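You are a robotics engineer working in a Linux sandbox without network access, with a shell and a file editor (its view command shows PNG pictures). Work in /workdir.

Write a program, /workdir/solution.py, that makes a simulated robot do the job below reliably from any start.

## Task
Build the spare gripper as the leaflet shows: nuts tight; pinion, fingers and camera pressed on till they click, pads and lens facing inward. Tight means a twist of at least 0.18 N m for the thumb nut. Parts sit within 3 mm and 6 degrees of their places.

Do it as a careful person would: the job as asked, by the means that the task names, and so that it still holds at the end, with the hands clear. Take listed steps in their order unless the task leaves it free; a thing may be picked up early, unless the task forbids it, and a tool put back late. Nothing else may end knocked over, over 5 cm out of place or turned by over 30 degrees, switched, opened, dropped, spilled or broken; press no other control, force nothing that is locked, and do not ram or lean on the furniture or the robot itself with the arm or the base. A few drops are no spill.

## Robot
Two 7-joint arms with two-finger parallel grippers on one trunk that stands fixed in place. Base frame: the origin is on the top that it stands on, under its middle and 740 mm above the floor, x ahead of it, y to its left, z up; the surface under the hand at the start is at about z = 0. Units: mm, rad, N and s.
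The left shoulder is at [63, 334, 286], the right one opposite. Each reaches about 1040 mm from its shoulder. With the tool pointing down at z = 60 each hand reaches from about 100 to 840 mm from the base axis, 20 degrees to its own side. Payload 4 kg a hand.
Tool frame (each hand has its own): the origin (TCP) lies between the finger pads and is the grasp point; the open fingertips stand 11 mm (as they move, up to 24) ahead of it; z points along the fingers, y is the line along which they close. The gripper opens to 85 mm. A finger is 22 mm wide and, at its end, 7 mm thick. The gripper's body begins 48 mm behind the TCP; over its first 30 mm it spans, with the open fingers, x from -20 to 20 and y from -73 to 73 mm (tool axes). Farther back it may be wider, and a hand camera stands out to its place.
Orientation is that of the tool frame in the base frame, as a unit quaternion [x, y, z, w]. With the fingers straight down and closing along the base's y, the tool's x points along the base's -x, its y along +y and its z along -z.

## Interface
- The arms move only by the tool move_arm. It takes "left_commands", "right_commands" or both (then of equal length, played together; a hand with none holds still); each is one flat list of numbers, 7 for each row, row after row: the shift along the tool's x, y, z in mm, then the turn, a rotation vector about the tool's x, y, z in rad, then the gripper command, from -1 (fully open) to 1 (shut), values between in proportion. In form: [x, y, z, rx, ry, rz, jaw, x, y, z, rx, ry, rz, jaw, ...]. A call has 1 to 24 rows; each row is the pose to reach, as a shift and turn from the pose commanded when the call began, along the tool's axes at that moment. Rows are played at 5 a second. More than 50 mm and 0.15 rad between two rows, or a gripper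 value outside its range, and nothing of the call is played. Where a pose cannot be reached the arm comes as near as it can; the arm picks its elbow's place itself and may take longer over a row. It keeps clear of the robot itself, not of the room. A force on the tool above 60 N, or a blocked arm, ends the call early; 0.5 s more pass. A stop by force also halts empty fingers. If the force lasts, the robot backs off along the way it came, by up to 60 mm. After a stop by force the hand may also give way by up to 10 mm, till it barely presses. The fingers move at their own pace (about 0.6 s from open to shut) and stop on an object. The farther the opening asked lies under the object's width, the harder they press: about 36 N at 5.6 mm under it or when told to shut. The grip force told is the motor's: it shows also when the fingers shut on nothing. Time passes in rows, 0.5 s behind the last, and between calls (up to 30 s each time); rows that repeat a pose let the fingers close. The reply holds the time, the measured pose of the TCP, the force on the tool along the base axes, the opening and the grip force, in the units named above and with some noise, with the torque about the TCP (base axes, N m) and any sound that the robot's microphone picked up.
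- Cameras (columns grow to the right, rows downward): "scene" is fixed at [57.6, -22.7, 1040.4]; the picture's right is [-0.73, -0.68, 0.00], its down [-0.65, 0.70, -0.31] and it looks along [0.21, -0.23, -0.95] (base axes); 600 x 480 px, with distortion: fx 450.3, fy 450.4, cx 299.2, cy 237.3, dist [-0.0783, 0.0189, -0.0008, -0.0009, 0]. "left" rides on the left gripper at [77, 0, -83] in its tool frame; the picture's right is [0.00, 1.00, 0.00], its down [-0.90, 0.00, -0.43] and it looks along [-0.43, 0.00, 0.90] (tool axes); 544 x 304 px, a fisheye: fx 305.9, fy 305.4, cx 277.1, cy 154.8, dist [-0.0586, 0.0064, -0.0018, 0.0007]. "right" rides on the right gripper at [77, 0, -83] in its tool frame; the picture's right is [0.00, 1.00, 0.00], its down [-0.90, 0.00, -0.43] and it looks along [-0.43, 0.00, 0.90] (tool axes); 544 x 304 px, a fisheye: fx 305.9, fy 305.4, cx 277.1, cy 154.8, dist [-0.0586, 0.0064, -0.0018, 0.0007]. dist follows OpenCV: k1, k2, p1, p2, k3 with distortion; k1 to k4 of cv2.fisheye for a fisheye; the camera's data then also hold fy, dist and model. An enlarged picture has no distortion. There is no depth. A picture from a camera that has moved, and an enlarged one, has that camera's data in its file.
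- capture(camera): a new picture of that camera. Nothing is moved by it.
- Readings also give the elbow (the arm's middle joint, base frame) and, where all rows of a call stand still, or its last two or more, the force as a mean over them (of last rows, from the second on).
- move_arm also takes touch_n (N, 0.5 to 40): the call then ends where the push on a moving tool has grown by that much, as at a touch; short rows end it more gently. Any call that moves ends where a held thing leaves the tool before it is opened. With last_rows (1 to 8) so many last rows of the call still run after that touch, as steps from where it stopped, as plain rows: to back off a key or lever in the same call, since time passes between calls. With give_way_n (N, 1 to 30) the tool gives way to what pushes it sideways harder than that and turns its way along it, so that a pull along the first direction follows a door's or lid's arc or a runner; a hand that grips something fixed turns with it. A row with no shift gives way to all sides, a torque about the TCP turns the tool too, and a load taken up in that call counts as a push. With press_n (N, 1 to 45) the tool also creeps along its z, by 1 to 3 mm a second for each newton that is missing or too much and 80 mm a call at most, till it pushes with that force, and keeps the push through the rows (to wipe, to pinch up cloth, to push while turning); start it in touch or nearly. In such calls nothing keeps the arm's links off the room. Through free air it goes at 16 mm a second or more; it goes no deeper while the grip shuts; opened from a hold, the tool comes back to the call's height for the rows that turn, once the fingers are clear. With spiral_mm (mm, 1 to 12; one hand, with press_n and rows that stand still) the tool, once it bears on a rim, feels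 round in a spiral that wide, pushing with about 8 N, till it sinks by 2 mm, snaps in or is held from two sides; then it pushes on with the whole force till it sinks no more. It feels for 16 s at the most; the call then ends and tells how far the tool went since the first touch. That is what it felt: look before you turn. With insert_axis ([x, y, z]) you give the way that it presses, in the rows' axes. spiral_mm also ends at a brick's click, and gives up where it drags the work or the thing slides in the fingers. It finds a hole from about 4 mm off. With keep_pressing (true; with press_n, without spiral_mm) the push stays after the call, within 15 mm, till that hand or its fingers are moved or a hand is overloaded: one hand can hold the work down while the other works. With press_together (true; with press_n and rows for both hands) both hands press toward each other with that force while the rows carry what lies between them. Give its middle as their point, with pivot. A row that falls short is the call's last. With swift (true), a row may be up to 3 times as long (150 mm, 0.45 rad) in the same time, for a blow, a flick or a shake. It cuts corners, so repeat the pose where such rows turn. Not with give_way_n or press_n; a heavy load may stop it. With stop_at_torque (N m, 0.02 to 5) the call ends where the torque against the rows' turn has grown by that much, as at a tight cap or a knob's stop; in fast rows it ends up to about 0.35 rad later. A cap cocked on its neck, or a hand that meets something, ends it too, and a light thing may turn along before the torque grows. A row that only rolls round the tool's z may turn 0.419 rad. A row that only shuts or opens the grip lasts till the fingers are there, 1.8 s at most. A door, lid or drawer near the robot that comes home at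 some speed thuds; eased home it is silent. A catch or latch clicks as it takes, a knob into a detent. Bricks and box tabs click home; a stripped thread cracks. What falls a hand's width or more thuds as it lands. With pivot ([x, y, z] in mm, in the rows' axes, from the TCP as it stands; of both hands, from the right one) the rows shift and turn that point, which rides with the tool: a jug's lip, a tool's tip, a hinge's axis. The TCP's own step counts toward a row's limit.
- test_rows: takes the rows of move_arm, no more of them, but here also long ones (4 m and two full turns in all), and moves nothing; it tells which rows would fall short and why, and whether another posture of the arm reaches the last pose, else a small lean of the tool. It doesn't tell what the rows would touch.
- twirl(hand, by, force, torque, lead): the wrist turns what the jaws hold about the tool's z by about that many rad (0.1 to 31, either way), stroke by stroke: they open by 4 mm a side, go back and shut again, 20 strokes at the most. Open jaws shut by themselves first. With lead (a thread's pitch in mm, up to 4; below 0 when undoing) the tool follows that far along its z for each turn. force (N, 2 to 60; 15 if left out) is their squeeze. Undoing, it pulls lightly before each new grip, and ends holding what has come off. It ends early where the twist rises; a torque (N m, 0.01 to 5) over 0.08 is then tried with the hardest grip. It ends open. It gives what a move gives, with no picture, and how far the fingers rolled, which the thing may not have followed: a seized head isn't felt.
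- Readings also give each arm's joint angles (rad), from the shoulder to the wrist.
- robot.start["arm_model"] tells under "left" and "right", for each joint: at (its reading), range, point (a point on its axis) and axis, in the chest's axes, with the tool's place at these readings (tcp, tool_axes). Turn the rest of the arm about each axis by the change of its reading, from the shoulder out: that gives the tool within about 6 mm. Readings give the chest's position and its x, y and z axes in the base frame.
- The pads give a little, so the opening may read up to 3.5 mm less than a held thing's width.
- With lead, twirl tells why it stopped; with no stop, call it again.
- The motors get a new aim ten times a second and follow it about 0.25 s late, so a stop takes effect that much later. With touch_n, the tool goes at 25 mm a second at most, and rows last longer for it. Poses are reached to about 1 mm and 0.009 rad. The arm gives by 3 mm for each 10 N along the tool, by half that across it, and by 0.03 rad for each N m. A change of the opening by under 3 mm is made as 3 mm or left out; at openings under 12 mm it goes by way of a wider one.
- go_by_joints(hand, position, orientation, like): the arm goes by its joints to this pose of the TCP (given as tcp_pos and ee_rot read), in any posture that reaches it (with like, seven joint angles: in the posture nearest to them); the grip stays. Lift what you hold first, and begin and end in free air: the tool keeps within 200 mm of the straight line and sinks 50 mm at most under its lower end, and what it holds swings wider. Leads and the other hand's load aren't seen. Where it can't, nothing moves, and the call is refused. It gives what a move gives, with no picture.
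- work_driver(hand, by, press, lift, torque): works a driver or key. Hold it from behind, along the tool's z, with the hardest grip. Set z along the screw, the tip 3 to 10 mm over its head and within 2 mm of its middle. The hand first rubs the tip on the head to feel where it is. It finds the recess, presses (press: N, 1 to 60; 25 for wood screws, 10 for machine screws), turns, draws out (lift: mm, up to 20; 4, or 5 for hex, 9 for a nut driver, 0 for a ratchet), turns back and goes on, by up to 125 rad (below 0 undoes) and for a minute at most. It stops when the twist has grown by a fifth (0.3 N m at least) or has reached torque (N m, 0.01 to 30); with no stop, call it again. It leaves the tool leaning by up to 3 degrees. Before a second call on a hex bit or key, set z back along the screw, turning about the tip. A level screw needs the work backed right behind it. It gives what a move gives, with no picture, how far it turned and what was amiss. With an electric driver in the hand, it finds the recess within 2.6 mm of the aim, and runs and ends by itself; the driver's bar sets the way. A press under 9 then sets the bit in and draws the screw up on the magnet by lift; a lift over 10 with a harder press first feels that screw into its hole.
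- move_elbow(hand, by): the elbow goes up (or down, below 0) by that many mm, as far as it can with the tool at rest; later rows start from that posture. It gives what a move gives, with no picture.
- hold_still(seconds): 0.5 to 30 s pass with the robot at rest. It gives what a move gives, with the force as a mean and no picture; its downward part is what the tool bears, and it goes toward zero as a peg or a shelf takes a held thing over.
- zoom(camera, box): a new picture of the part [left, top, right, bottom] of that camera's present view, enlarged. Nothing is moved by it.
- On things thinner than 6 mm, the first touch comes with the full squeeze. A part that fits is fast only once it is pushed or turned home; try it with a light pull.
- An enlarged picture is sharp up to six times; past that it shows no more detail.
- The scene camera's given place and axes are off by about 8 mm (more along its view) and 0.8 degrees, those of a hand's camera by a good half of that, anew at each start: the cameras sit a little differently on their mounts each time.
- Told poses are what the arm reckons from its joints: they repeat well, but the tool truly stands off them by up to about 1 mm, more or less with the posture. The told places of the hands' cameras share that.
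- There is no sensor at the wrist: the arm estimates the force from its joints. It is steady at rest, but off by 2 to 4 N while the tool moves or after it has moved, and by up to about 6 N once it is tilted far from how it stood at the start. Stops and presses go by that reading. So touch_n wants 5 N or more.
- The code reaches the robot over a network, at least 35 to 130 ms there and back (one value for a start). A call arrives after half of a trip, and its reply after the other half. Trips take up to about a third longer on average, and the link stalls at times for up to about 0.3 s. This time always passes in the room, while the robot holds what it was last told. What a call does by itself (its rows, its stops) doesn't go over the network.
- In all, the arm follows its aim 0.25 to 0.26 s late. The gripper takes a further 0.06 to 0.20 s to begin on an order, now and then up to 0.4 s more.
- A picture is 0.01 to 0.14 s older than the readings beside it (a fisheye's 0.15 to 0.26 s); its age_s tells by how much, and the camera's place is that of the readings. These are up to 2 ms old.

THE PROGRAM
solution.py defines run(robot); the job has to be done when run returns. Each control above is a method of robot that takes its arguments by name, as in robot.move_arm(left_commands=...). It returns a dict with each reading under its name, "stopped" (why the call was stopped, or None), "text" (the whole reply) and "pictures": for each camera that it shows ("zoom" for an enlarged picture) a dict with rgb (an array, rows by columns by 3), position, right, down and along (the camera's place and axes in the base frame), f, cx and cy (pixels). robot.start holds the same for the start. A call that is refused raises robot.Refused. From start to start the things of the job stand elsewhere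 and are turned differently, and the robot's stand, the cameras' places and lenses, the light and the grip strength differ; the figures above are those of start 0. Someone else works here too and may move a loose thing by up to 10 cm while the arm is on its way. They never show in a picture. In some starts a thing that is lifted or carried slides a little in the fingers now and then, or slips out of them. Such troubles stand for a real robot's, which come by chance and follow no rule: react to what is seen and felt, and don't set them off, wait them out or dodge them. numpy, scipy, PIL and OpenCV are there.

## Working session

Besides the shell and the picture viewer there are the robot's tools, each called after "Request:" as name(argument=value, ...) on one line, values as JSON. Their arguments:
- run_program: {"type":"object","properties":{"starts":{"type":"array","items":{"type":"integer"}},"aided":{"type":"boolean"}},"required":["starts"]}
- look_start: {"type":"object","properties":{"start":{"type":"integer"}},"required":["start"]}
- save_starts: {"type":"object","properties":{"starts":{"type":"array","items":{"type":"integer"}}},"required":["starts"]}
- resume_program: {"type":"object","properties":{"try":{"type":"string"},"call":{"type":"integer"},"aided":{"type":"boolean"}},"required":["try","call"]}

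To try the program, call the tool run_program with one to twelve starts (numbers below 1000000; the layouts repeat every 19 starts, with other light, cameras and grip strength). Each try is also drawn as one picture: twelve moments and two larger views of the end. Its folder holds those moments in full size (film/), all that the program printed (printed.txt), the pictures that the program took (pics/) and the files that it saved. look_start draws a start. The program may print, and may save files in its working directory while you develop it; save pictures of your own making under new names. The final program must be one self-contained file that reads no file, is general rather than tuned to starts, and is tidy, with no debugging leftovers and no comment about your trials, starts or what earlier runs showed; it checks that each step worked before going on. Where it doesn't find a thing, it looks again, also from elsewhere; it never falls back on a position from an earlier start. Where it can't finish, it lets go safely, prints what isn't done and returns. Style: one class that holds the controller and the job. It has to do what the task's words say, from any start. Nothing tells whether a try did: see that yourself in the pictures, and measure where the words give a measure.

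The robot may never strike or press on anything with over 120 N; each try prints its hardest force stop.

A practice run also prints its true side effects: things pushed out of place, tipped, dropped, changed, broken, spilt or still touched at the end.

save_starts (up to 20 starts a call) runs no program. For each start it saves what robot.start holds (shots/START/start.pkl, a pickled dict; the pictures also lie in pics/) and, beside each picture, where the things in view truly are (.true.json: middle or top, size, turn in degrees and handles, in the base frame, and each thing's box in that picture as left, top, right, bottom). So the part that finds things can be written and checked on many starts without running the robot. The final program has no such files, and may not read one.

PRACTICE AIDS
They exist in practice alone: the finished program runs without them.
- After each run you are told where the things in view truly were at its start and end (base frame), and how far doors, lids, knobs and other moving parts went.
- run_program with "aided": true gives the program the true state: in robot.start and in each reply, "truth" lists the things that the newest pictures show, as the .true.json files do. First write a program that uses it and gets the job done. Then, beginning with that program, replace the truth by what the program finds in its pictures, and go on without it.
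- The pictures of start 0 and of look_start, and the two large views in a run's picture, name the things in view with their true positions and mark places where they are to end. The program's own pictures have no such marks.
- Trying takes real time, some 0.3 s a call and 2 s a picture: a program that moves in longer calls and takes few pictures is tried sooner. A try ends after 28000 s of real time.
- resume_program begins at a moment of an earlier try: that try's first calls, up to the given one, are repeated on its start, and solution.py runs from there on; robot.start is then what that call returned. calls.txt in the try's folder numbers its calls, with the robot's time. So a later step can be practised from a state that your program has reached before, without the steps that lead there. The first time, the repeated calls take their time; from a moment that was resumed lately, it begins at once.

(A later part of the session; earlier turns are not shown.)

```bash
cd /workdir && wc -l src/*.py dev/*.py solution.py && cat src/a_geom.py src/b_models.py
```

```text
   158 src/a_geom.py
   138 src/b_models.py
   159 src/c_vision.py
   102 src/d_arm.py
   441 src/e_job.py
   349 src/f_work.py
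   111 dev/base0.py
     4 dev/build.py
   118 dev/devrun.py
    16 dev/e1.py
    20 dev/e2.py
    12 dev/e3.py
    18 dev/e4.py
    33 dev/e5.py
    22 dev/m_housing.py
    17 dev/m_housing2.py
    28 dev/m_pads.py
    27 dev/m_pads2.py
    41 dev/m_parts.py
    18 dev/mont.py
     8 dev/t1.py
    15 dev/t2.py
    15 dev/t3.py
    16 dev/t4.py
    23 dev/t5.py
    13 dev/t6.py
   104 dev/tools.py
     6 dev/x1.py
  1477 solution.py
  3509 total
"""Builds the spare gripper: finds the parts with the hand cameras and fits them in the leaflet's order."""
import itertools
import re
from functools import lru_cache
from types import SimpleNamespace as Record

import cv2
import numpy as np
from scipy import ndimage
from scipy.spatial import ConvexHull
from scipy.spatial.transform import Rotation

X, Y, Z = np.eye(3)


# ---------------------------------------------------------------- poses (4 x 4 matrices, mm)

def unit(v):
    return v / np.maximum(np.linalg.norm(v, axis=-1, keepdims=True), 1e-12)


def pose(position=(0, 0, 0), rotation=np.eye(3)):
    T = np.eye(4)
    T[:3, :3], T[:3, 3] = rotation, position
    return T


def shift(x=0.0, y=0.0, z=0.0):
    return pose((x, y, z))


def turn(axis, degrees):
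    return pose(rotation=Rotation.from_rotvec(np.radians(degrees) * unit(np.asarray(axis, float))).as_matrix())


def twist(step):
    """The pose given by a shift and a rotation vector."""
    return pose(step[:3], Rotation.from_rotvec(step[3:6]).as_matrix())


def twist_of(T):
    return np.r_[T[:3, 3], Rotation.from_matrix(T[:3, :3]).as_rotvec()]


def inverse(T):
    return pose(-T[:3, :3].T @ T[:3, 3], T[:3, :3].T)


def apply(T, points):
    return np.asarray(points, float) @ T[:3, :3].T + T[:3, 3]


def angle(a, b):
    """Degrees between two directions."""
    return float(np.degrees(np.arccos(np.clip(unit(a) @ unit(b), -1, 1))))


def gap(A, B):
    """Distance (mm) and angle (degrees) between two poses."""
    step = twist_of(inverse(A) @ B)
    return np.linalg.norm(step[:3]), np.degrees(np.linalg.norm(step[3:]))


def heading(T):
    return float(np.degrees(np.arctan2(T[1, 0], T[0, 0])))


def aligning(a, b):
    """The smallest turn that takes direction a to direction b."""
    axis = np.cross(a, b)
    if np.linalg.norm(axis) < 1e-9:
        axis = np.cross(a, X if abs(unit(a)[0]) < 0.9 else Y)
    return turn(axis, angle(a, b))


# ---------------------------------------------------------------- shapes made of convex solids

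def slab(x0, x1, y0, y1, z):
    return [[x0, y0, z], [x1, y0, z], [x1, y1, z], [x0, y1, z]]


def box(x0, x1, y0, y1, z0, z1, top=0.0, foot=0.0):
    """Corners of a box whose upper or lower rim may be chamfered."""
    corners = slab(x0, x1, y0, y1, z0 + foot) + slab(x0, x1, y0, y1, z1 - top)
    for c, z in ((top, z1), (foot, z0)):
        if c:
            corners += slab(x0 + c, x1 - c, y0 + c, y1 - c, z)
    return np.array(corners, float)


def lathe(levels, x=0.0, y=0.0, sides=16):
    """Corners of a round solid, given as (radius, height) pairs."""
    a = np.arange(sides) * 2 * np.pi / sides
    return np.concatenate([np.c_[x + r * np.cos(a), y + r * np.sin(a), np.full(sides, z)] for r, z in levels])


def disc(r, z0, z1, x=0.0, y=0.0, sides=16):
    return lathe([(r, z0), (r, z1)], x, y, sides)


def shape(solids):
    """A shape from (corners, paint) pairs: its face planes, and its edges as pairs of corner numbers."""
    planes, starts, paints, edges, count = [], [], [], [], 0
    for corners, paint in solids:
        hull = ConvexHull(corners)
        faces = np.array([e for i, e in enumerate(hull.equations)
                          if not (np.abs(hull.equations[:i] - e).max(1) < 1e-4).any()])
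        on = np.abs(corners @ faces[:, :3].T + faces[:, 3]) < 1e-3
        shared = on.astype(int) @ on.T
        edges += [(count + i, count + j) for i, j in zip(*np.nonzero(np.triu(shared, 1) >= 2))]
        starts.append(len(planes))
        planes += list(faces)
        paints += [paint] * len(faces)
        count += len(corners)
    corners = np.concatenate([c for c, _ in solids])
    beads = np.concatenate([np.linspace(a, b, 2 + int(np.linalg.norm(b - a) / 4)) for a, b in corners[np.array(edges)]])
    low, high = corners.min(0), corners.max(0)
    return Record(solids=solids, corners=corners, planes=np.array(planes), starts=np.array(starts),
                  paints=np.array(paints), edges=np.array(edges), beads=np.unique(beads.round(1), axis=0),
                  low=low, high=high, middle=(low + high) / 2, radius=np.linalg.norm(high - low) / 2)


def cast(form, origin, rays):
    """Where rays from one origin first meet a shape: the multiple of each ray (inf for a miss) and the face."""
    slope = (rays @ form.planes[:, :3].T).astype(np.float32)
    slope[np.abs(slope) < 1e-7] = 1e-7
    t = -(form.planes[:, :3] @ origin + form.planes[:, 3]).astype(np.float32) / slope
    entering = np.where(slope < 0, t, -np.inf)
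    enter = np.maximum.reduceat(entering, form.starts, axis=1)
    leave = np.minimum.reduceat(np.where(slope > 0, t, np.inf), form.starts, axis=1)
    enter[(enter > leave) | (enter <= 0)] = np.inf
    first, reach = enter.argmin(1), enter.min(1)
    owner = np.searchsorted(form.starts, np.arange(len(form.planes)), side="right") - 1
    return reach, np.where(owner == first[:, None], entering, -np.inf).argmax(1)


def clearance(form, T, points, enough):
    """How far points lie outside of a shape at pose T, at least; negative inside, and rough beyond `enough`."""
    local = (points - T[:3, 3]) @ T[:3, :3]
    room = np.linalg.norm(local - np.clip(local, form.low, form.high), axis=-1)
    near = room < enough
    if near.any():
        heights = form.planes[:, :3] @ local[near].T + form.planes[:, 3:]
        faces = np.maximum.reduceat(heights, form.starts, axis=0).min(0)
        room[near] = np.where(room[near] > 0, np.maximum(room[near], faces), faces)
    return room


def apart(form, T, things, enough=6.0):
    """The narrowest gap between a shape at pose T and the things, up to `enough`."""
    least = enough
    for thing in things:
        if np.linalg.norm(apply(T, form.middle) - apply(thing.T, thing.form.middle)) < form.radius + thing.form.radius:
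            least = min(least, clearance(thing.form, thing.T, apply(T, form.beads), enough).min(),
                        clearance(form, T, apply(thing.T, thing.form.beads), enough).min())
    return least


# ---------------------------------------------------------------- the kit
# The housing's frame: origin on the table under the motor's axis, x along the racks, y toward the bracket.

HALF = turn(Z, 180)
OVER = turn(X, 180)


def moved(T, solids):
    return [(apply(T, corners), paint) for corners, paint in solids]


def doubled(solids):
    """Solids together with their copies half a turn round z."""
    return solids + moved(HALF, solids)


def hold(centre, across, width, depths):
    """A place to grip: the axis that the jaws close along, and how far past the centre their tips may go."""
    return Record(T=pose(centre, np.c_[np.cross(across, -Z if across[2] == 0 else X), across,
                                       -Z if across[2] == 0 else X]), width=width, depths=depths)


def kind(name, solids, holds, alike=(np.eye(4),), body=None):
    """A kind of part; alike lists the turns that leave it the same, body is a plainer shape for keeping clear."""
    form = shape(body or solids)
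    counts = np.ceil((form.high - form.low) / 29)
    cell = (form.high - form.low) / counts
    balls = form.low + cell * (np.array(list(np.ndindex(*counts.astype(int)))) + 0.5)
    return Record(name=name, look=shape(solids), form=form, holds=holds, alike=list(alike), balls=balls,
                  ball_radius=np.linalg.norm(cell) / 2, top=(0, 0, form.high[2]),
                  period=360 / sum(same[2, 2] > 0 for same in alike))


def wheel(count, height):
    return [turn(Z, 360 * k / count) @ flip for flip in (np.eye(4), shift(z=height) @ OVER) for k in range(count)]


STUD_X, SOCKET_Y, MAT_TOP = 74.4, 60.2, 6.0
HOUSING = shape([(c, "metal") for c in (
    box(-94.6, 94.6, -49.2, 74.3, MAT_TOP, 18), box(-22.9, 22.9, -28, 28, 18, 23.8),
    box(-17.9, -12.5, 51.3, 69.2, 18, 41.8), box(12.5, 17.9, 51.3, 69.2, 18, 41.8),
    box(-12.5, 12.5, 51.3, 55.8, 18, 41.8), box(-12.5, 12.5, 64.7, 69.2, 18, 41.8))] + doubled([(c, "metal") for c in (
        box(22.9, 86, -28, 28, 18, 62), box(48.8, 86, -28, 28, 62, 72.2), box(22.5, 49.9, 24, 28, 62, 72.2, top=1),
        box(22.5, 49.9, -28, -24, 62, 72.2, top=1), box(22.5, 49.9, -13, -7.55, 62, 69.2, top=1),
        box(-22.9, 22.9, 15.5, 20.6, 23.8, 30.7, top=1), lathe([(3, 72.2), (3, 86.5), (2, 87.5)], x=STUD_X))]))

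MOTOR = kind("motor", [(box(-22, 22, -15, 15, 0, 36, foot=1.3), "dark"), (disc(7, 36, 38), "steel"),
                       (lathe([(3, 38), (3, 45.5), (2, 46.5)]), "steel")]
             + doubled([(box(-17, 17, 15, 15.05, 13.5, 25.5), "label")]),
             [hold((x, 0, 24), Y, 30, (9, 3)) for x in (0, -9, 9)] + [hold((0, 0, 20), X, 44, (9, 3))],
             [np.eye(4), HALF])
TOOTH = np.array([[x, y, z] for z in (0, 9) for x, y in ((11.1, -1.45), (11.1, 1.45), (13.1, 0.53), (13.1, -0.53))])
PINION = kind("pinion", [(disc(11.4, 0, 9, sides=20), "brass"), (disc(3.15, -0.03, 9.03), "hole")]
              + [(apply(turn(Z, 18 * k), TOOTH), "brass") for k in range(20)],
              [hold((0, 0, 4.5), Y, 26, (3, 1.5, 0, -1.5))], wheel(20, 9), [(disc(13, 0, 9, sides=20), "brass")])
RACK = kind("rack", [(box(-8, 76, -23.5, -13, 0, 8.5), "cream"), (box(-8, 8, -13, 7.1, 0, 8.5), "cream"),
                     (box(-6, 6, -6, 6, 8.5, 31.5, top=1.5), "cream")],
            [hold((0, 0, 21), axis, 12, (9, 6, 3)) for axis in (Y, X)] + [hold((36, -18.2, 4.2), Y, 11, (3, 1, -1))])
COVER = kind("cover", [(box(-86, 86, -28, 28, 0, 5), "dark")]
             + doubled([(disc(3.8, -0.03, 5.03, x=STUD_X), "hole"), (box(20.5, 48, -7.1, 7.1, -0.03, 5.03), "hole")]),
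             [hold((0, 0, 2.5), Y, 56, (7, 4, 1.2, -0.5))], wheel(2, 5))
NUT = kind("nut", [(disc(13, 4, 16, sides=12), "grey"), (disc(7, 0, 4), "grey"), (disc(3.2, -0.03, 16.03), "hole")],
           [hold((0, 0, 9), apply(turn(Z, 15), Y), 25.1, (6.5, 4.5, 2.5, 0.5))], wheel(12, 16)[:12])
FINGER = kind("finger", [(box(-11, 11, -11, 11, 0, 21), "orange"), (box(9, 12, -8.4, 8.4, 35.8, 66.7), "dark"),
                         (np.array(slab(-11, 9, -8.85, 8.85, 21) + slab(1.9, 9, -8.85, 8.85, 67.6)), "orange")],
              [hold((3, 0, 46), Y, 17.7, (13, 6))] + [hold((0, 0, 13), axis, 22, (7, 4, 1)) for axis in (X, Y)])
BRACKET = kind("bracket", [(box(-12, 12, -4, 4, 0, 65), "blue"), (box(-6, 6, -4, 4, 65, 75, top=1.2), "blue")],
               [hold((0, 0, 52), X, 24, (12, 2.5, 0)), hold((0, 0, 52), Y, 8, (12,))], [np.eye(4), HALF])
CAMERA = kind("camera", [(box(-19, 19, -12, 12, 0, 30), "grey"),
                         (apply(shift(z=17.8) @ turn(X, 90), disc(9.1, 12, 17, sides=24)), "dark")],
              [hold((0, 0, 16), X, 38, (9, 4)), hold((0, 0, 15), Z, 30, (9, 4))])

KINDS = {k.name: k for k in (MOTOR, PINION, RACK, COVER, NUT, FINGER, BRACKET, CAMERA)}


def step(name, part, seat, entry, on=None, button=None, thread=0.0):
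    """A step of the leaflet.

    The seat is given in the frame of the housing, or of the part of the step named by `on`. The part meets its
    guides `entry` over the seat, is clicked home by a push on its `button`, or is screwed down by `thread`.
    """
    return Record(name=name, kind=part, seat=seat, entry=entry, on=on, button=button, thread=thread)


STEPS = [step("motor", MOTOR, shift(z=24), 48),
         step("pinion", PINION, shift(z=38), 9, "motor", (0, 0, 9)),
         step("first rack", RACK, shift(-34, 0, 62), 11),
         step("second rack", RACK, HALF @ shift(-34, 0, 62), 11),
         step("cover", COVER, shift(z=72.2), 22),
         step("first nut", NUT, shift(STUD_X, 0, 77.2), 5, thread=6),
         step("second nut", NUT, shift(-STUD_X, 0, 77.2), 5, thread=6),
         step("first finger", FINGER, shift(z=16), 16, "first rack", (5.5, 0, 67.6)),
         step("second finger", FINGER, shift(z=16), 16, "second rack", (5.5, 0, 67.6)),
         step("bracket", BRACKET, shift(0, SOCKET_Y, 18), 24),
         step("camera", CAMERA, shift(z=65), 10, "bracket", (0, 0, 30))]

BRACKET_HOME = shift(240, 20.5, 9)
MAT = (-290, 290, -87, 133)
BENCH = [shape([(c, "bench")]) for c in (
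    box(-1200, 600, -400, 600, -60, 0), box(*MAT, 0, MAT_TOP), box(222, 258, 7.5, 33.5, MAT_TOP, 24),
    box(-1200, 660, 570, 630, 0, 1500), box(590, 650, -900, 630, 0, 1500),
    box(-700, -352, -76, 128, 0, 152), box(-835, -405, 350, 560, 0, 270))]
LEAFLET = shape([(np.array(slab(-210, 210, -97, 97, 0) + slab(-210, 210, 36, 42, 266)), "paper")])


# ---------------------------------------------------------------- the robot's shape

def tip(width):
    """How far the fingertips stand ahead of the TCP at an opening."""
    return np.sqrt(57.15 ** 2 - (width / 2 - 5.5) ** 2) - 32.8


def pad_solids(width):
    rim = [(s * x, z + tip(width)) for x, z in ((11, -37.5), (11, -3), (10.1, -0.9), (8, 0)) for s in (1, -1)]
    return [(np.array([[x, width / 2 + y, z] for y in sides for x, z in rim]), paint)
            for sides, paint in (((0, 1.55), "dark"), ((1.55, 6.6), "steel"))]


@lru_cache(maxsize=None)
def hand_shape(width):
    """The hand in the tool's frame, at an opening."""
    y, z, out = width / 2, tip(width), 63 + width / 8.5
    links = slab(-14, 14, y + 2, y + 18, z - 38) + slab(-14, 14, y + 2, y + 31, z - 44)
    links += slab(-19, 19, 10, out, -65) + slab(-19, 19, 10, out, -88)
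    return shape(doubled(pad_solids(width) + [(box(-7.5, 7.5, y + 6, y + 13.5, z - 40, z - 6), "dark"),
                                              (np.array(links), "dark")])
                 + [(c, "dark") for c in (box(-20, 20, -40, 40, -100, -46), disc(40, -230, -85, sides=10),
                                          box(-56, -32, -18, 18, -118, -80), box(62, 97, -15, 15, -115, -78),
                                          box(35, 80, -46, 46, -165, -138))])


MAST = [shape([(c, "robot")]) for c in (
    disc(52, 0, 88, sides=12), box(-115, 72, -35, 35, 86, 112),
    np.array(slab(-22, 22, -22, 22, 105) + slab(-240, -196, -22, 22, 980)), box(-260, 120, -70, 70, 960, 1150))]
CAMERA_TURN = Rotation.from_euler("xyz", (-25.5, 0, 90), degrees=True).as_matrix()
CAMERA_PLACE = pose((77, 0, -82.5), CAMERA_TURN)
```

```bash
cd /workdir && cat src/e_job.py
```

```text
# ---------------------------------------------------------------- grips

@lru_cache(maxsize=None)
def grips(name):
    """The ways to hold a kind of part: the tool's pose in the part's frame, the width, and a cost."""
    part, found = Record(form=KINDS[name].form, T=np.eye(4)), []
    for order, place in enumerate(KINDS[name].holds):
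        for (rank, depth), pitch in itertools.product(enumerate(place.depths), np.arange(-180, 180, 7.5)):
            for side in (np.eye(4), HALF):
                T = place.T @ turn(Y, pitch) @ shift(z=depth - tip(place.width)) @ side
                if apart(hand_shape(place.width + 4), T, [part]) > 0.5:
                    found.append(Record(T=T, width=place.width, cost=0.3 * order + 0.4 * rank))
    return found


@lru_cache(maxsize=None)
def rests(name):
    """The poses in which a kind of part can lie on a level top, over the origin."""
    kind, found = KINDS[name], []
    volumes = [ConvexHull(corners).volume * (paint != "hole") for corners, paint in kind.form.solids]
    centre = np.average([corners.mean(0) for corners, _ in kind.form.solids], 0, volumes)
    hull = shape([(kind.form.corners[ConvexHull(kind.form.corners.round()).vertices].round(), "hull")])
    for plane in sorted(hull.planes, key=lambda plane: plane[2]):
        down = plane[:3]
        foot = centre - (down @ centre + plane[3]) * down
        inside = np.sort(hull.planes[:, :3] @ foot + hull.planes[:, 3])[-2] < -0.25
        if inside and all(angle(same[:3, :3] @ down, -T[2, :3]) > 5 for T in found for same in kind.alike):
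            T = aligning(down, -Z)
            found.append(shift(*-apply(T, kind.form.middle)[:2], -apply(T, kind.form.corners)[:, 2].min()) @ T)
    return found


def lean(T):
    """Degrees by which a tool leans from pointing straight down."""
    return float(np.degrees(np.arccos(np.clip(-T[2, 2], -1, 1))))


def upward(T):
    """The direction nearest to straight up in which open jaws slide off what stands between them."""
    return unit(Z - T[2, 1] * T[:3, 1])


def nearest_alike(kind, T, wanted):
    """The same pose of a part, named so that it lies nearest to a wanted one."""
    return max((T @ same for same in kind.alike), key=lambda P: np.trace(P[:3, :3].T @ wanted[:3, :3]))


def lean_cost(T, weight):
    return weight * lean(T) * (1 + lean(T) / 50)


HANDS = ("left", "right")
OTHER = {"left": "right", "right": "left"}
LOW_THINGS = Record(form=shape([(box(-1200, 1200, -1200, 1200, -50, 36), "unknown")]), T=np.eye(4))
OPEN = 85.0
MARGIN = 14.0
MOST_LEAN = 62.0
TIGHT_TORQUE = 0.35
ATTEMPTS = 3
TAKE_SPREAD, SPREAD = 12, 7
TAKE_WEIGHT, PUT_WEIGHT, PUT_WEIGHTS, REGRIP_COST = 0.02, 0.045, {"nut": 0.08, "pinion": 0.06}, 2.5
LOOKS = ((0, 0), (-25, 0), (20, 0), (-50, 0), (-10, 28), (-10, -28))


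class GripperBuilder:
    """Controls both arms and builds the gripper. A step that goes wrong raises RuntimeError and is tried anew."""

    def __init__(self, robot):
        self.robot = robot
        self.now = dict(robot.start)
        chest = pose(self.now["chest position"], np.array(self.now["chest axes"]).T)
        self.arms = {hand: make_arm(self.now["arm_model"][hand], chest) for hand in HANDS}
        self.aim = {hand: self.tool(hand) for hand in HANDS}
        self.opening = dict.fromkeys(HANDS, OPEN)
        self.lenses = {hand: make_view(self.now["pictures"][hand]) for hand in HANDS}
        self.told_mount = {hand: inverse(self.tool(hand)) @ self.lenses[hand].told for hand in HANDS}
        self.mount = dict.fromkeys(HANDS, CAMERA_PLACE)
        self.stand = [Record(form=form, T=np.eye(4)) for form in MAST]
        self.stand += [Record(form=shape([(disc(50, 0, 215, sides=12), "robot"), (disc(64, 215, 340, sides=12), "robot")]),
                              T=shift(*arm.shoulder[:2])) for arm in self.arms.values()]
        self.fixed = [Record(form=shape([(box(-900, 1100, -1100, 1100, 0, 265), "unknown")]), T=np.eye(4))]
        self.parts = []
        self.housing = None
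        self.site = None
        self.rest = {}
        self.hand = "right"
        self.load = None
        self.placed = {}
        self.failed = []
        self.clicked = False
        self.troubled = False
        self.chance = np.random.default_rng(0)

    # ------------------------------------------------------------ readings and plain moves

    def call(self, control, **arguments):
        try:
            reply = getattr(self.robot, control)(**arguments)
        except self.robot.Refused as refusal:
            raise RuntimeError(f"{control} was refused: {refusal}") from None
        self.now.update(reply)
        for sound in re.findall(r"snap|click|pop", "".join(re.findall(r"heard:.*", reply["text"]))):
            self.clicked = sound != "pop"
        return reply

    def tool(self, hand=None):
        hand = hand or self.hand
        return pose(self.now[hand + "_tcp_pos"], Rotation.from_quat(self.now[hand + "_ee_rot"]).as_matrix())

    def joints(self, hand=None):
        return np.array(self.now[(hand or self.hand) + "_joint angles"])

    def width(self):
        return self.now[self.hand + "_width"]

    def rows(self, poses):
        """The rows that lead the working hand through poses."""
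        back, jaw = inverse(self.aim[self.hand]), 1 - 2 * self.opening[self.hand] / OPEN
        return {self.hand + "_commands": [float(v) for T in poses for v in (*twist_of(back @ T), jaw)]}

    def play(self, poses, **options):
        """Plays poses as one call; tells whether the hand came to the last one."""
        reply = self.call("move_arm", **self.rows(poses), **options)
        far, turned = gap(self.tool(), poses[-1])
        arrived = not reply["stopped"] and far < 2.5 and turned < 1.5
        self.aim[self.hand] = poses[-1] if arrived and "press_n" not in options else self.tool()
        return arrived

    def line(self, goal, step):
        """Poses along the straight line to a goal."""
        start = self.aim[self.hand]
        whole = twist_of(inverse(start) @ goal)
        count = int(max(np.linalg.norm(whole[:3]) / step, np.linalg.norm(whole[3:]) / 0.12)) + 1
        return [start @ twist(whole * k / count) for k in range(1, count + 1)]

    def glide(self, goal, step=25.0, **options):
        """Moves the tool straight to a pose; tells whether it came there."""
        poses = self.line(goal, step)
        return all(self.play(poses[k:k + 24], **options) for k in range(0, len(poses), 24))

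    def set_jaws(self, opening):
        self.opening[self.hand] = float(np.clip(opening, 0, OPEN))
        self.call("move_arm", **self.rows([self.aim[self.hand]]))

    # ------------------------------------------------------------ keeping clear

    def things(self, *without):
        """All that stands on the bench, as far as it is known."""
        skipped = without + ((self.load.part,) if self.load else ())
        return self.fixed + [part for part in self.parts if not any(part is other for other in skipped)]

    def room(self, hand, q, things, load=None, whole=True):
        """For rows of joint angles, the narrowest gap round the arm; only with `whole` is the hand held off things."""
        arm, other = self.arms[hand], OTHER[hand]
        things = things + [LOW_THINGS] if whole else things
        centres, radii = ball_centres(arm, q), arm.radii
        if load:
            carried = apply(inverse(load.grip), load.part.kind.balls)
            T = tool_poses(arm, q)
            centres = np.concatenate([centres, carried @ T[:, :3, :3].transpose(0, 2, 1) + T[:, None, :3, 3]], 1)
            radii = np.r_[radii, np.full(len(carried), load.part.kind.ball_radius)]
        gaps = np.full(centres.shape[:2], 80.0)
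        for group, part in ((things, slice(0, None if whole else len(ARM_BALLS))), (self.stand[:-2], slice(None)),
                            (self.stand[-2:], slice(3, None if whole else len(ARM_BALLS) + 6))):
            for thing in group:
                gaps[:, part] = np.minimum(gaps[:, part], clearance(thing.form, thing.T, centres[:, part], 110)
                                           - radii[part] + (0 if whole or group is things else 8))
        others = ball_centres(self.arms[other], self.rest.get(other, self.joints(other))[None])[0]
        between = np.linalg.norm(centres[:, :, None] - others, axis=3) - radii[:, None] - arm.radii - 15
        own = np.linalg.norm(centres[:, 9:, None] - centres[:, None, :2], axis=3) - radii[9:, None] - radii[:2]
        return np.minimum(gaps.min(1), np.minimum(between.min((1, 2)), own.min((1, 2))))

    def route(self, hand, goal):
        """Postures through which an arm goes to a goal on straight lines of its joints."""
        arm, start, things = self.arms[hand], self.joints(hand), self.things()
        load = self.load if hand == self.hand else None
        need = min(MARGIN, self.room(hand, np.array([start, goal]), things, load).min() - 2)

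        def free(a, b):
            q = np.linspace(a, b, 3 + int(np.abs(b - a) @ [18, 18, 14, 14, 9, 9, 3]))
            return all(self.room(hand, q[k::4], things, load).min() > need for k in range(min(4, len(q))))

        if free(start, goal):
            return [goal]
        from_start, to_goal = [], []
        for spread in (0.2, 0.35, 0.5, 0.8, 1.2):
            vias = start + (goal - start) * self.chance.random((150, 1)) + spread * self.chance.normal(size=(150, 7))
            vias = vias[(leeway(arm, vias) > 0).all(1) & (vias[:, 3] > 0.4)]
            vias = vias[(self.room(hand, vias, things, load) > 2 * MARGIN) & (tool_poses(arm, vias)[:, 2, 2] < 0)]
            for via in sorted(vias, key=lambda v: np.linalg.norm(v - start) + np.linalg.norm(v - goal))[:25]:
                first, second = free(start, via), free(via, goal)
                if first and second:
                    return [via, goal]
                from_start += [via] * first
                to_goal += [via] * second
            for a, b in sorted(itertools.product(from_start, to_goal), key=lambda p: np.linalg.norm(p[0] - p[1]))[:30]:
                if free(a, b):
                    return [a, b, goal]
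        raise RuntimeError(f"no free way for the {hand} arm")

    def swing(self, hand, goal, T=None):
        """Turns an arm's joints to a posture, in pieces where the tool would stray far from the straight line."""
        start, arm = self.joints(hand), self.arms[hand]
        poses = tool_poses(arm, np.linspace(start, goal, 13))
        track, T = poses[:, :3, 3], poses[-1] if T is None else T
        stray = np.linalg.norm(track - np.linspace(track[0], track[-1], 13), axis=1).max()
        if stray > 130 or track[:, 2].min() < track[[0, -1], 2].min() - 30:
            self.swing(hand, (start + goal) / 2)
            self.swing(hand, goal, T)
            return
        reply = self.call("go_by_joints", hand=hand, position=T[:3, 3].tolist(), like=goal.tolist(),
                          orientation=Rotation.from_matrix(T[:3, :3]).as_quat().tolist())
        arrived = not reply["stopped"] and gap(self.tool(hand), T)[0] < 3
        self.aim[hand] = T if arrived else self.tool(hand)
        if not arrived:
            raise RuntimeError(f"the {hand} arm was stopped on its way: {reply['stopped']}")

    def travel(self, hand, goal, T=None):
        """Takes an arm to a posture round all that is known, after the other arm has gone to its rest."""
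        other = OTHER[hand]
        if other in self.rest and np.abs(self.joints(other) - self.rest[other]).max() > 0.3:
            rests, self.rest = self.rest, {}
            try:
                self.travel(other, rests[other])
            finally:
                self.rest = rests
        self.hand = hand
        *vias, goal = self.route(hand, goal)
        for via in vias:
            self.swing(hand, via)
        self.swing(hand, goal, T)

    def effort(self, hand, q):
        """What it costs to take an arm to each of these postures."""
        turning = np.abs(q - self.joints(hand)) * [1, 1, 1, 1, 1, 1, 0.5]
        return strain(self.arms[hand], q) + 0.4 * turning.max(1) + 1.5 * (hand != self.hand)

    def choose_rests(self):
        """Picks a posture for each idle arm, high and turned away from the work."""
        rests = {}
        for hand, arm in self.arms.items():
            spots = [shift(*arm.shoulder[:2], 420) @ turn(Z, azimuth) @ shift(x=reach) @ OVER
                     for azimuth in range(-150, 151, 15) for reach in (210, 300)]
            q = np.concatenate([postures(arm, T) for T in spots])
            centres = ball_centres(arm, q)[..., :2]
            off_work = np.linalg.norm(centres - self.housing.T[:2, 3], axis=2)[:, 4:].min(1)
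            off_other = np.linalg.norm(centres - self.arms[OTHER[hand]].shoulder[:2], axis=2).min(1)
            cost = strain(arm, q) - np.minimum(off_work, 520) / 80 - np.minimum(off_other, 620) / 80
            rests[hand] = q[np.where(self.room(hand, q, self.things()) > 40, cost, np.inf).argmin()]
        self.rest = rests

    # ------------------------------------------------------------ pictures

    def shoot(self, points=None, border=6.0):
        """A picture of the working hand's camera, enlarged round points if they are given."""
        hand, lens = self.hand, self.lenses[self.hand]
        if points is None:
            picture = self.call("capture", camera=hand)["pictures"][hand]
        else:
            lens.T = self.tool() @ self.mount[hand]
            pixels = np.clip(project(lens, points), 0, lens.size)
            half = np.clip(np.ptp(pixels, axis=0).max() / 2 + border, 46, lens.size[1] / 2)
            centre = np.clip((pixels.min(0) + pixels.max(0)) / 2, half, lens.size - half)
            corners = np.r_[centre - half, centre + half].round().tolist()
            picture = self.call("zoom", camera=hand, box=corners)["pictures"]["zoom"]
        view = make_view(picture)
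        view.tool = pose(self.tool()[:3, 3], view.told[:3, :3] @ CAMERA_TURN.T)
        view.T = view.tool @ self.mount[hand]
        view.width = self.width()
        view.blinds = [(hand_shape(round(self.width())), view.tool)]
        return view

    def calibrate(self, hand):
        """Finds the camera's true place on the hand from pictures of the hand's own pads."""
        self.hand, sights = hand, []
        for opening, groups in ((25, [(0, 1)]), (55, [(0, 1)]), (OPEN, [(0,), (1,)])):
            self.set_jaws(opening)
            self.call("hold_still", seconds=0.5)
            pad = shape(pad_solids(self.width()))
            for group in groups:
                sides = [(np.eye(4), HALF)[k] for k in group]
                tips = [apply(side, pad.corners[pad.corners[:, 2] > 0]) for side in sides]
                view = self.shoot(apply(self.tool(), np.concatenate(tips)), 30)
                sights += [Record(**{**vars(view), "blinds": [], "pad": side @ shift(y=view.width / 2, z=tip(view.width))})
                           for side in sides]
        pad = shape(moved(shift(y=-5.5, z=-tip(11)), pad_solids(11)))
        stiffness = 1 / np.array([5, 5, 5, 0.012, 0.012, 0.012]) ** 2
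        fits = [fit_edges(pad, sights, lambda s, view: (view.pad, CAMERA_PLACE @ twist(s)), start, stiffness,
                          (4, 2, 1, 0.6, 0.4, 0.3))
                for start in np.r_[np.zeros((1, 6)), 3.5 * np.eye(6)[:3], -3.5 * np.eye(6)[:3]]]
        step, share, _ = max(fits, key=lambda fit: fit[1])
        self.mount[hand] = CAMERA_PLACE @ twist(step)
        return share

    def go_look(self, points, distance, earlier=(), without=()):
        """Takes a hand to where its camera has a free view of points, from another side than the earlier views."""
        target, things, choices = points.mean(0), self.things(), []
        blinds = [(thing.form, thing.T) for thing in self.things(*without) + self.stand]
        for yaw, (pitch, roll) in itertools.product(range(0, 360, 30), LOOKS):
            R = turn(Z, yaw) @ turn(Y, pitch) @ turn(X, roll) @ OVER
            for far in (distance, 1.5 * distance):
                T = shift(*target) @ R @ shift(*-apply(CAMERA_PLACE, [0, -0.04 * far, far]))
                eye = T @ CAMERA_PLACE
                alike = max([1 - angle(eye[:3, 2], target - view.T[:3, 3]) / 50 for view in earlier] + [0])
                choices.append((12 * alike + 2 * (far > distance) + abs(angle(eye[:3, 2], -Z) - 30) / 25, T))
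        best = Record(cost=np.inf)
        for cost, T in sorted(choices, key=lambda choice: choice[0]):
            if cost > best.cost:
                break
            cost += 12 * hidden(Record(T=T @ CAMERA_PLACE), points, blinds).mean()
            for hand in [self.hand] if self.load else HANDS:
                q = postures(self.arms[hand], T)
                q = q[cost + self.effort(hand, q) < best.cost]
                q = q[self.room(hand, q, things, self.load) > MARGIN + 6] if len(q) else q
                if len(q):
                    costs = cost + self.effort(hand, q)
                    best = Record(cost=costs.min(), hand=hand, q=q[costs.argmin()], T=T)
        if best.cost == np.inf:
            raise RuntimeError("no place to look from")
        self.travel(best.hand, best.q, best.T)

    def blinds(self, *without):
        return [(thing.form, thing.T) for thing in self.things(*without) + self.stand if thing.form.radius < 200]

    # ------------------------------------------------------------ planning a grip

    def hand_room(self, T, width, things):
        near = [thing for thing in things + self.stand if clearance(thing.form, thing.T, T[None, :3, 3], 0)[0] < 280]
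        return apart(hand_shape(round(width)), T, near)

    def access(self, hand, T, width, spread, things, load=None):
        """How a hand comes down to a tool pose: the pose it hovers at, its postures there and their costs; or None."""
        arm, up = self.arms[hand], upward(T)
        low = postures(arm, T)
        if not len(low):
            return None
        narrowest = self.hand_room(T, width, things)
        for height in (0, 12, 30, 55):
            narrowest = min(narrowest, self.hand_room(shift(*height * up) @ T, width + spread, things) + 0.5)
            if narrowest < 1:
                return None
        low = low[self.room(hand, low, things, whole=False) > 8]
        extra = 0.3 * max(4 - narrowest, 0) + sum(4 * (h == hand) * max(1 - np.dot(gap(T, P), (1 / 60, 1 / 40)), 0)
                                                  for h, P in self.failed)
        for height in (55, 75, 100, 130) if len(low) else ():
            hover = shift(*height * up) @ T
            q = postures(arm, hover)
            if not len(q):
                break
            change = np.abs(q[:, None] - low).max(2)
            costs = np.where(change < 0.35 + height / 120, strain(arm, low) + change, np.inf).min(1)
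            good = (costs < np.inf) & (self.room(hand, q, things, load) > MARGIN + 2)
            if good.any():
                costs = (costs + strain(arm, q))[good] / 2 + extra
                return Record(hand=hand, T=T, hover=hover, q=q[good], costs=costs, cost=costs.min())
        return None

    def ways(self, hand, part, grip, place, spread, weight):
        """All ways down for a hand that grips a part at a pose, one for each like turn of the part."""
        found, things = [], self.things(part)
        for same in part.kind.alike:
            T = place @ same @ grip.T
            way = lean(T) < MOST_LEAN and self.access(hand, T, grip.width, spread, things, Record(part=part, grip=grip.T))
            if way:
                found.append(Record(**vars(way), same=same, total=way.cost + lean_cost(T, weight)))
        return found

    def transfer(self, part, source, target, weight, known, limit=np.inf):
        """The cheapest way under a limit for one hand to take a part from one pose to another, or None."""
        def ends(hand, number, place, spread, weight):
            key = (hand, number, place.tobytes(), spread)
            if key not in known:
                known[key] = self.ways(hand, part, choices[number], place, spread, weight)
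            return known[key]

        def least_leans(place):
            ups = (place @ np.array(part.kind.alike))[:, 2, :3]
            return np.degrees(np.arccos(np.clip(-ups @ np.array([g.T[:3, 2] for g in choices]).T, -1, 1))).min(0)

        choices, best = grips(part.kind.name), None
        leans = np.array([least_leans(source), least_leans(target)])
        bounds = [g.cost for g in choices] + [TAKE_WEIGHT, weight] @ (leans * (1 + leans / 50))
        for number in np.argsort(bounds):
            if bounds[number] + 0.9 > limit:
                break
            for hand in HANDS if leans[:, number].max() < MOST_LEAN else ():
                takes = ends(hand, number, source, TAKE_SPREAD, TAKE_WEIGHT)
                for take, put in itertools.product(takes, ends(hand, number, target, SPREAD, weight) if takes else ()):
                    turned = angle(take.T[:3, 0], put.T[:3, 0]) / 150
                    cost = choices[number].cost + take.total + put.total + turned + 0.7 * (hand != self.hand)
                    if cost < limit:
                        limit, best = cost, Record(cost=cost, grip=choices[number], take=take, put=put, target=target)
        return best

    def free_spots(self, part):
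        """Level places with room to set a part down, spread over the work area, the handiest first."""
        x, y = np.mgrid[-320:400:20, -240:220:20].reshape(2, -1)
        inset = np.minimum.reduce([x - MAT[0], MAT[1] - x, y - MAT[2], MAT[3] - y])
        spots = apply(self.housing.T, np.c_[x, y, np.where(inset > 0, MAT_TOP, 0)])
        room = np.min([clearance(thing.form, thing.T, spots + [0, 0, 7], 150) for thing in self.things(part) + self.stand
                       if thing.form.high[2] > MAT_TOP], 0) - part.form.radius
        reach = np.array([np.linalg.norm(spots - arm.shoulder * [1, 1, 0], axis=1) for arm in self.arms.values()])
        cost = np.abs(reach - 430).min(0) / 100 + np.hypot(x, y) / 200 - np.minimum(room, 70) / 25
        cost += sum(3 * (np.linalg.norm(spots - T[:3, 3], axis=1) < 70) for _, T in self.failed)
        chosen = []
        for k in np.argsort(cost):
            if room[k] > 25 and abs(inset[k]) > part.form.radius + 4:
                if all(np.linalg.norm(spots[k] - other) > 110 for other in chosen):
                    chosen.append(spots[k])
        return chosen[:6]

    def plan(self, part, target):
        """How to take a part next: straight to its target, or to a free spot where it can be gripped better."""
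        known, weight = {}, PUT_WEIGHTS.get(part.kind.name, PUT_WEIGHT)
        best = self.transfer(part, part.T, target, weight, known)
        limit = best.cost - REGRIP_COST - 3 * part.regrips if best else np.inf
        spots = self.free_spots(part) if limit > 2 else []
        for spot, yaw in itertools.product(spots, range(0, 360 // min(len(part.kind.alike), 4), 45)):
            between = shift(*spot) @ turn(Z, heading(target) + yaw)
            first = self.transfer(part, part.T, between, TAKE_WEIGHT, known, limit - 1)
            second = first and self.transfer(part, between, target, weight, known, limit - first.cost)
            if second:
                best, limit = first, first.cost + second.cost - 0.3
        for rest in [] if best else sorted(rests(part.kind.name), key=lambda T: -T[2, 2]):
            if rest[2, 2] > part.T[2, 2] + 0.2 or part.regrips < 2:
                for spot, yaw in itertools.product(spots[:3], range(0, 360, 45)):
                    best = best or self.transfer(part, part.T, shift(*spot) @ turn(Z, yaw) @ rest, TAKE_WEIGHT, known)
        if not best:
            raise RuntimeError(f"no way to grip the {part.kind.name}")
        return best

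    def hover(self, way):
        """Goes to where a way down begins, and makes sure that the arm can follow it."""
        self.failed.append((way.hand, way.T))
        q = way.q[(way.costs + self.effort(way.hand, way.q) - strain(self.arms[way.hand], way.q)).argmin()]
        self.travel(way.hand, q, way.hover)
        if not self.reachable(self.line(way.T, 25)):
            raise RuntimeError("the arm cannot follow the way down")

    def reachable(self, poses):
        return not any("fall short" in key for key in self.call("test_rows", **self.rows(poses)))
```

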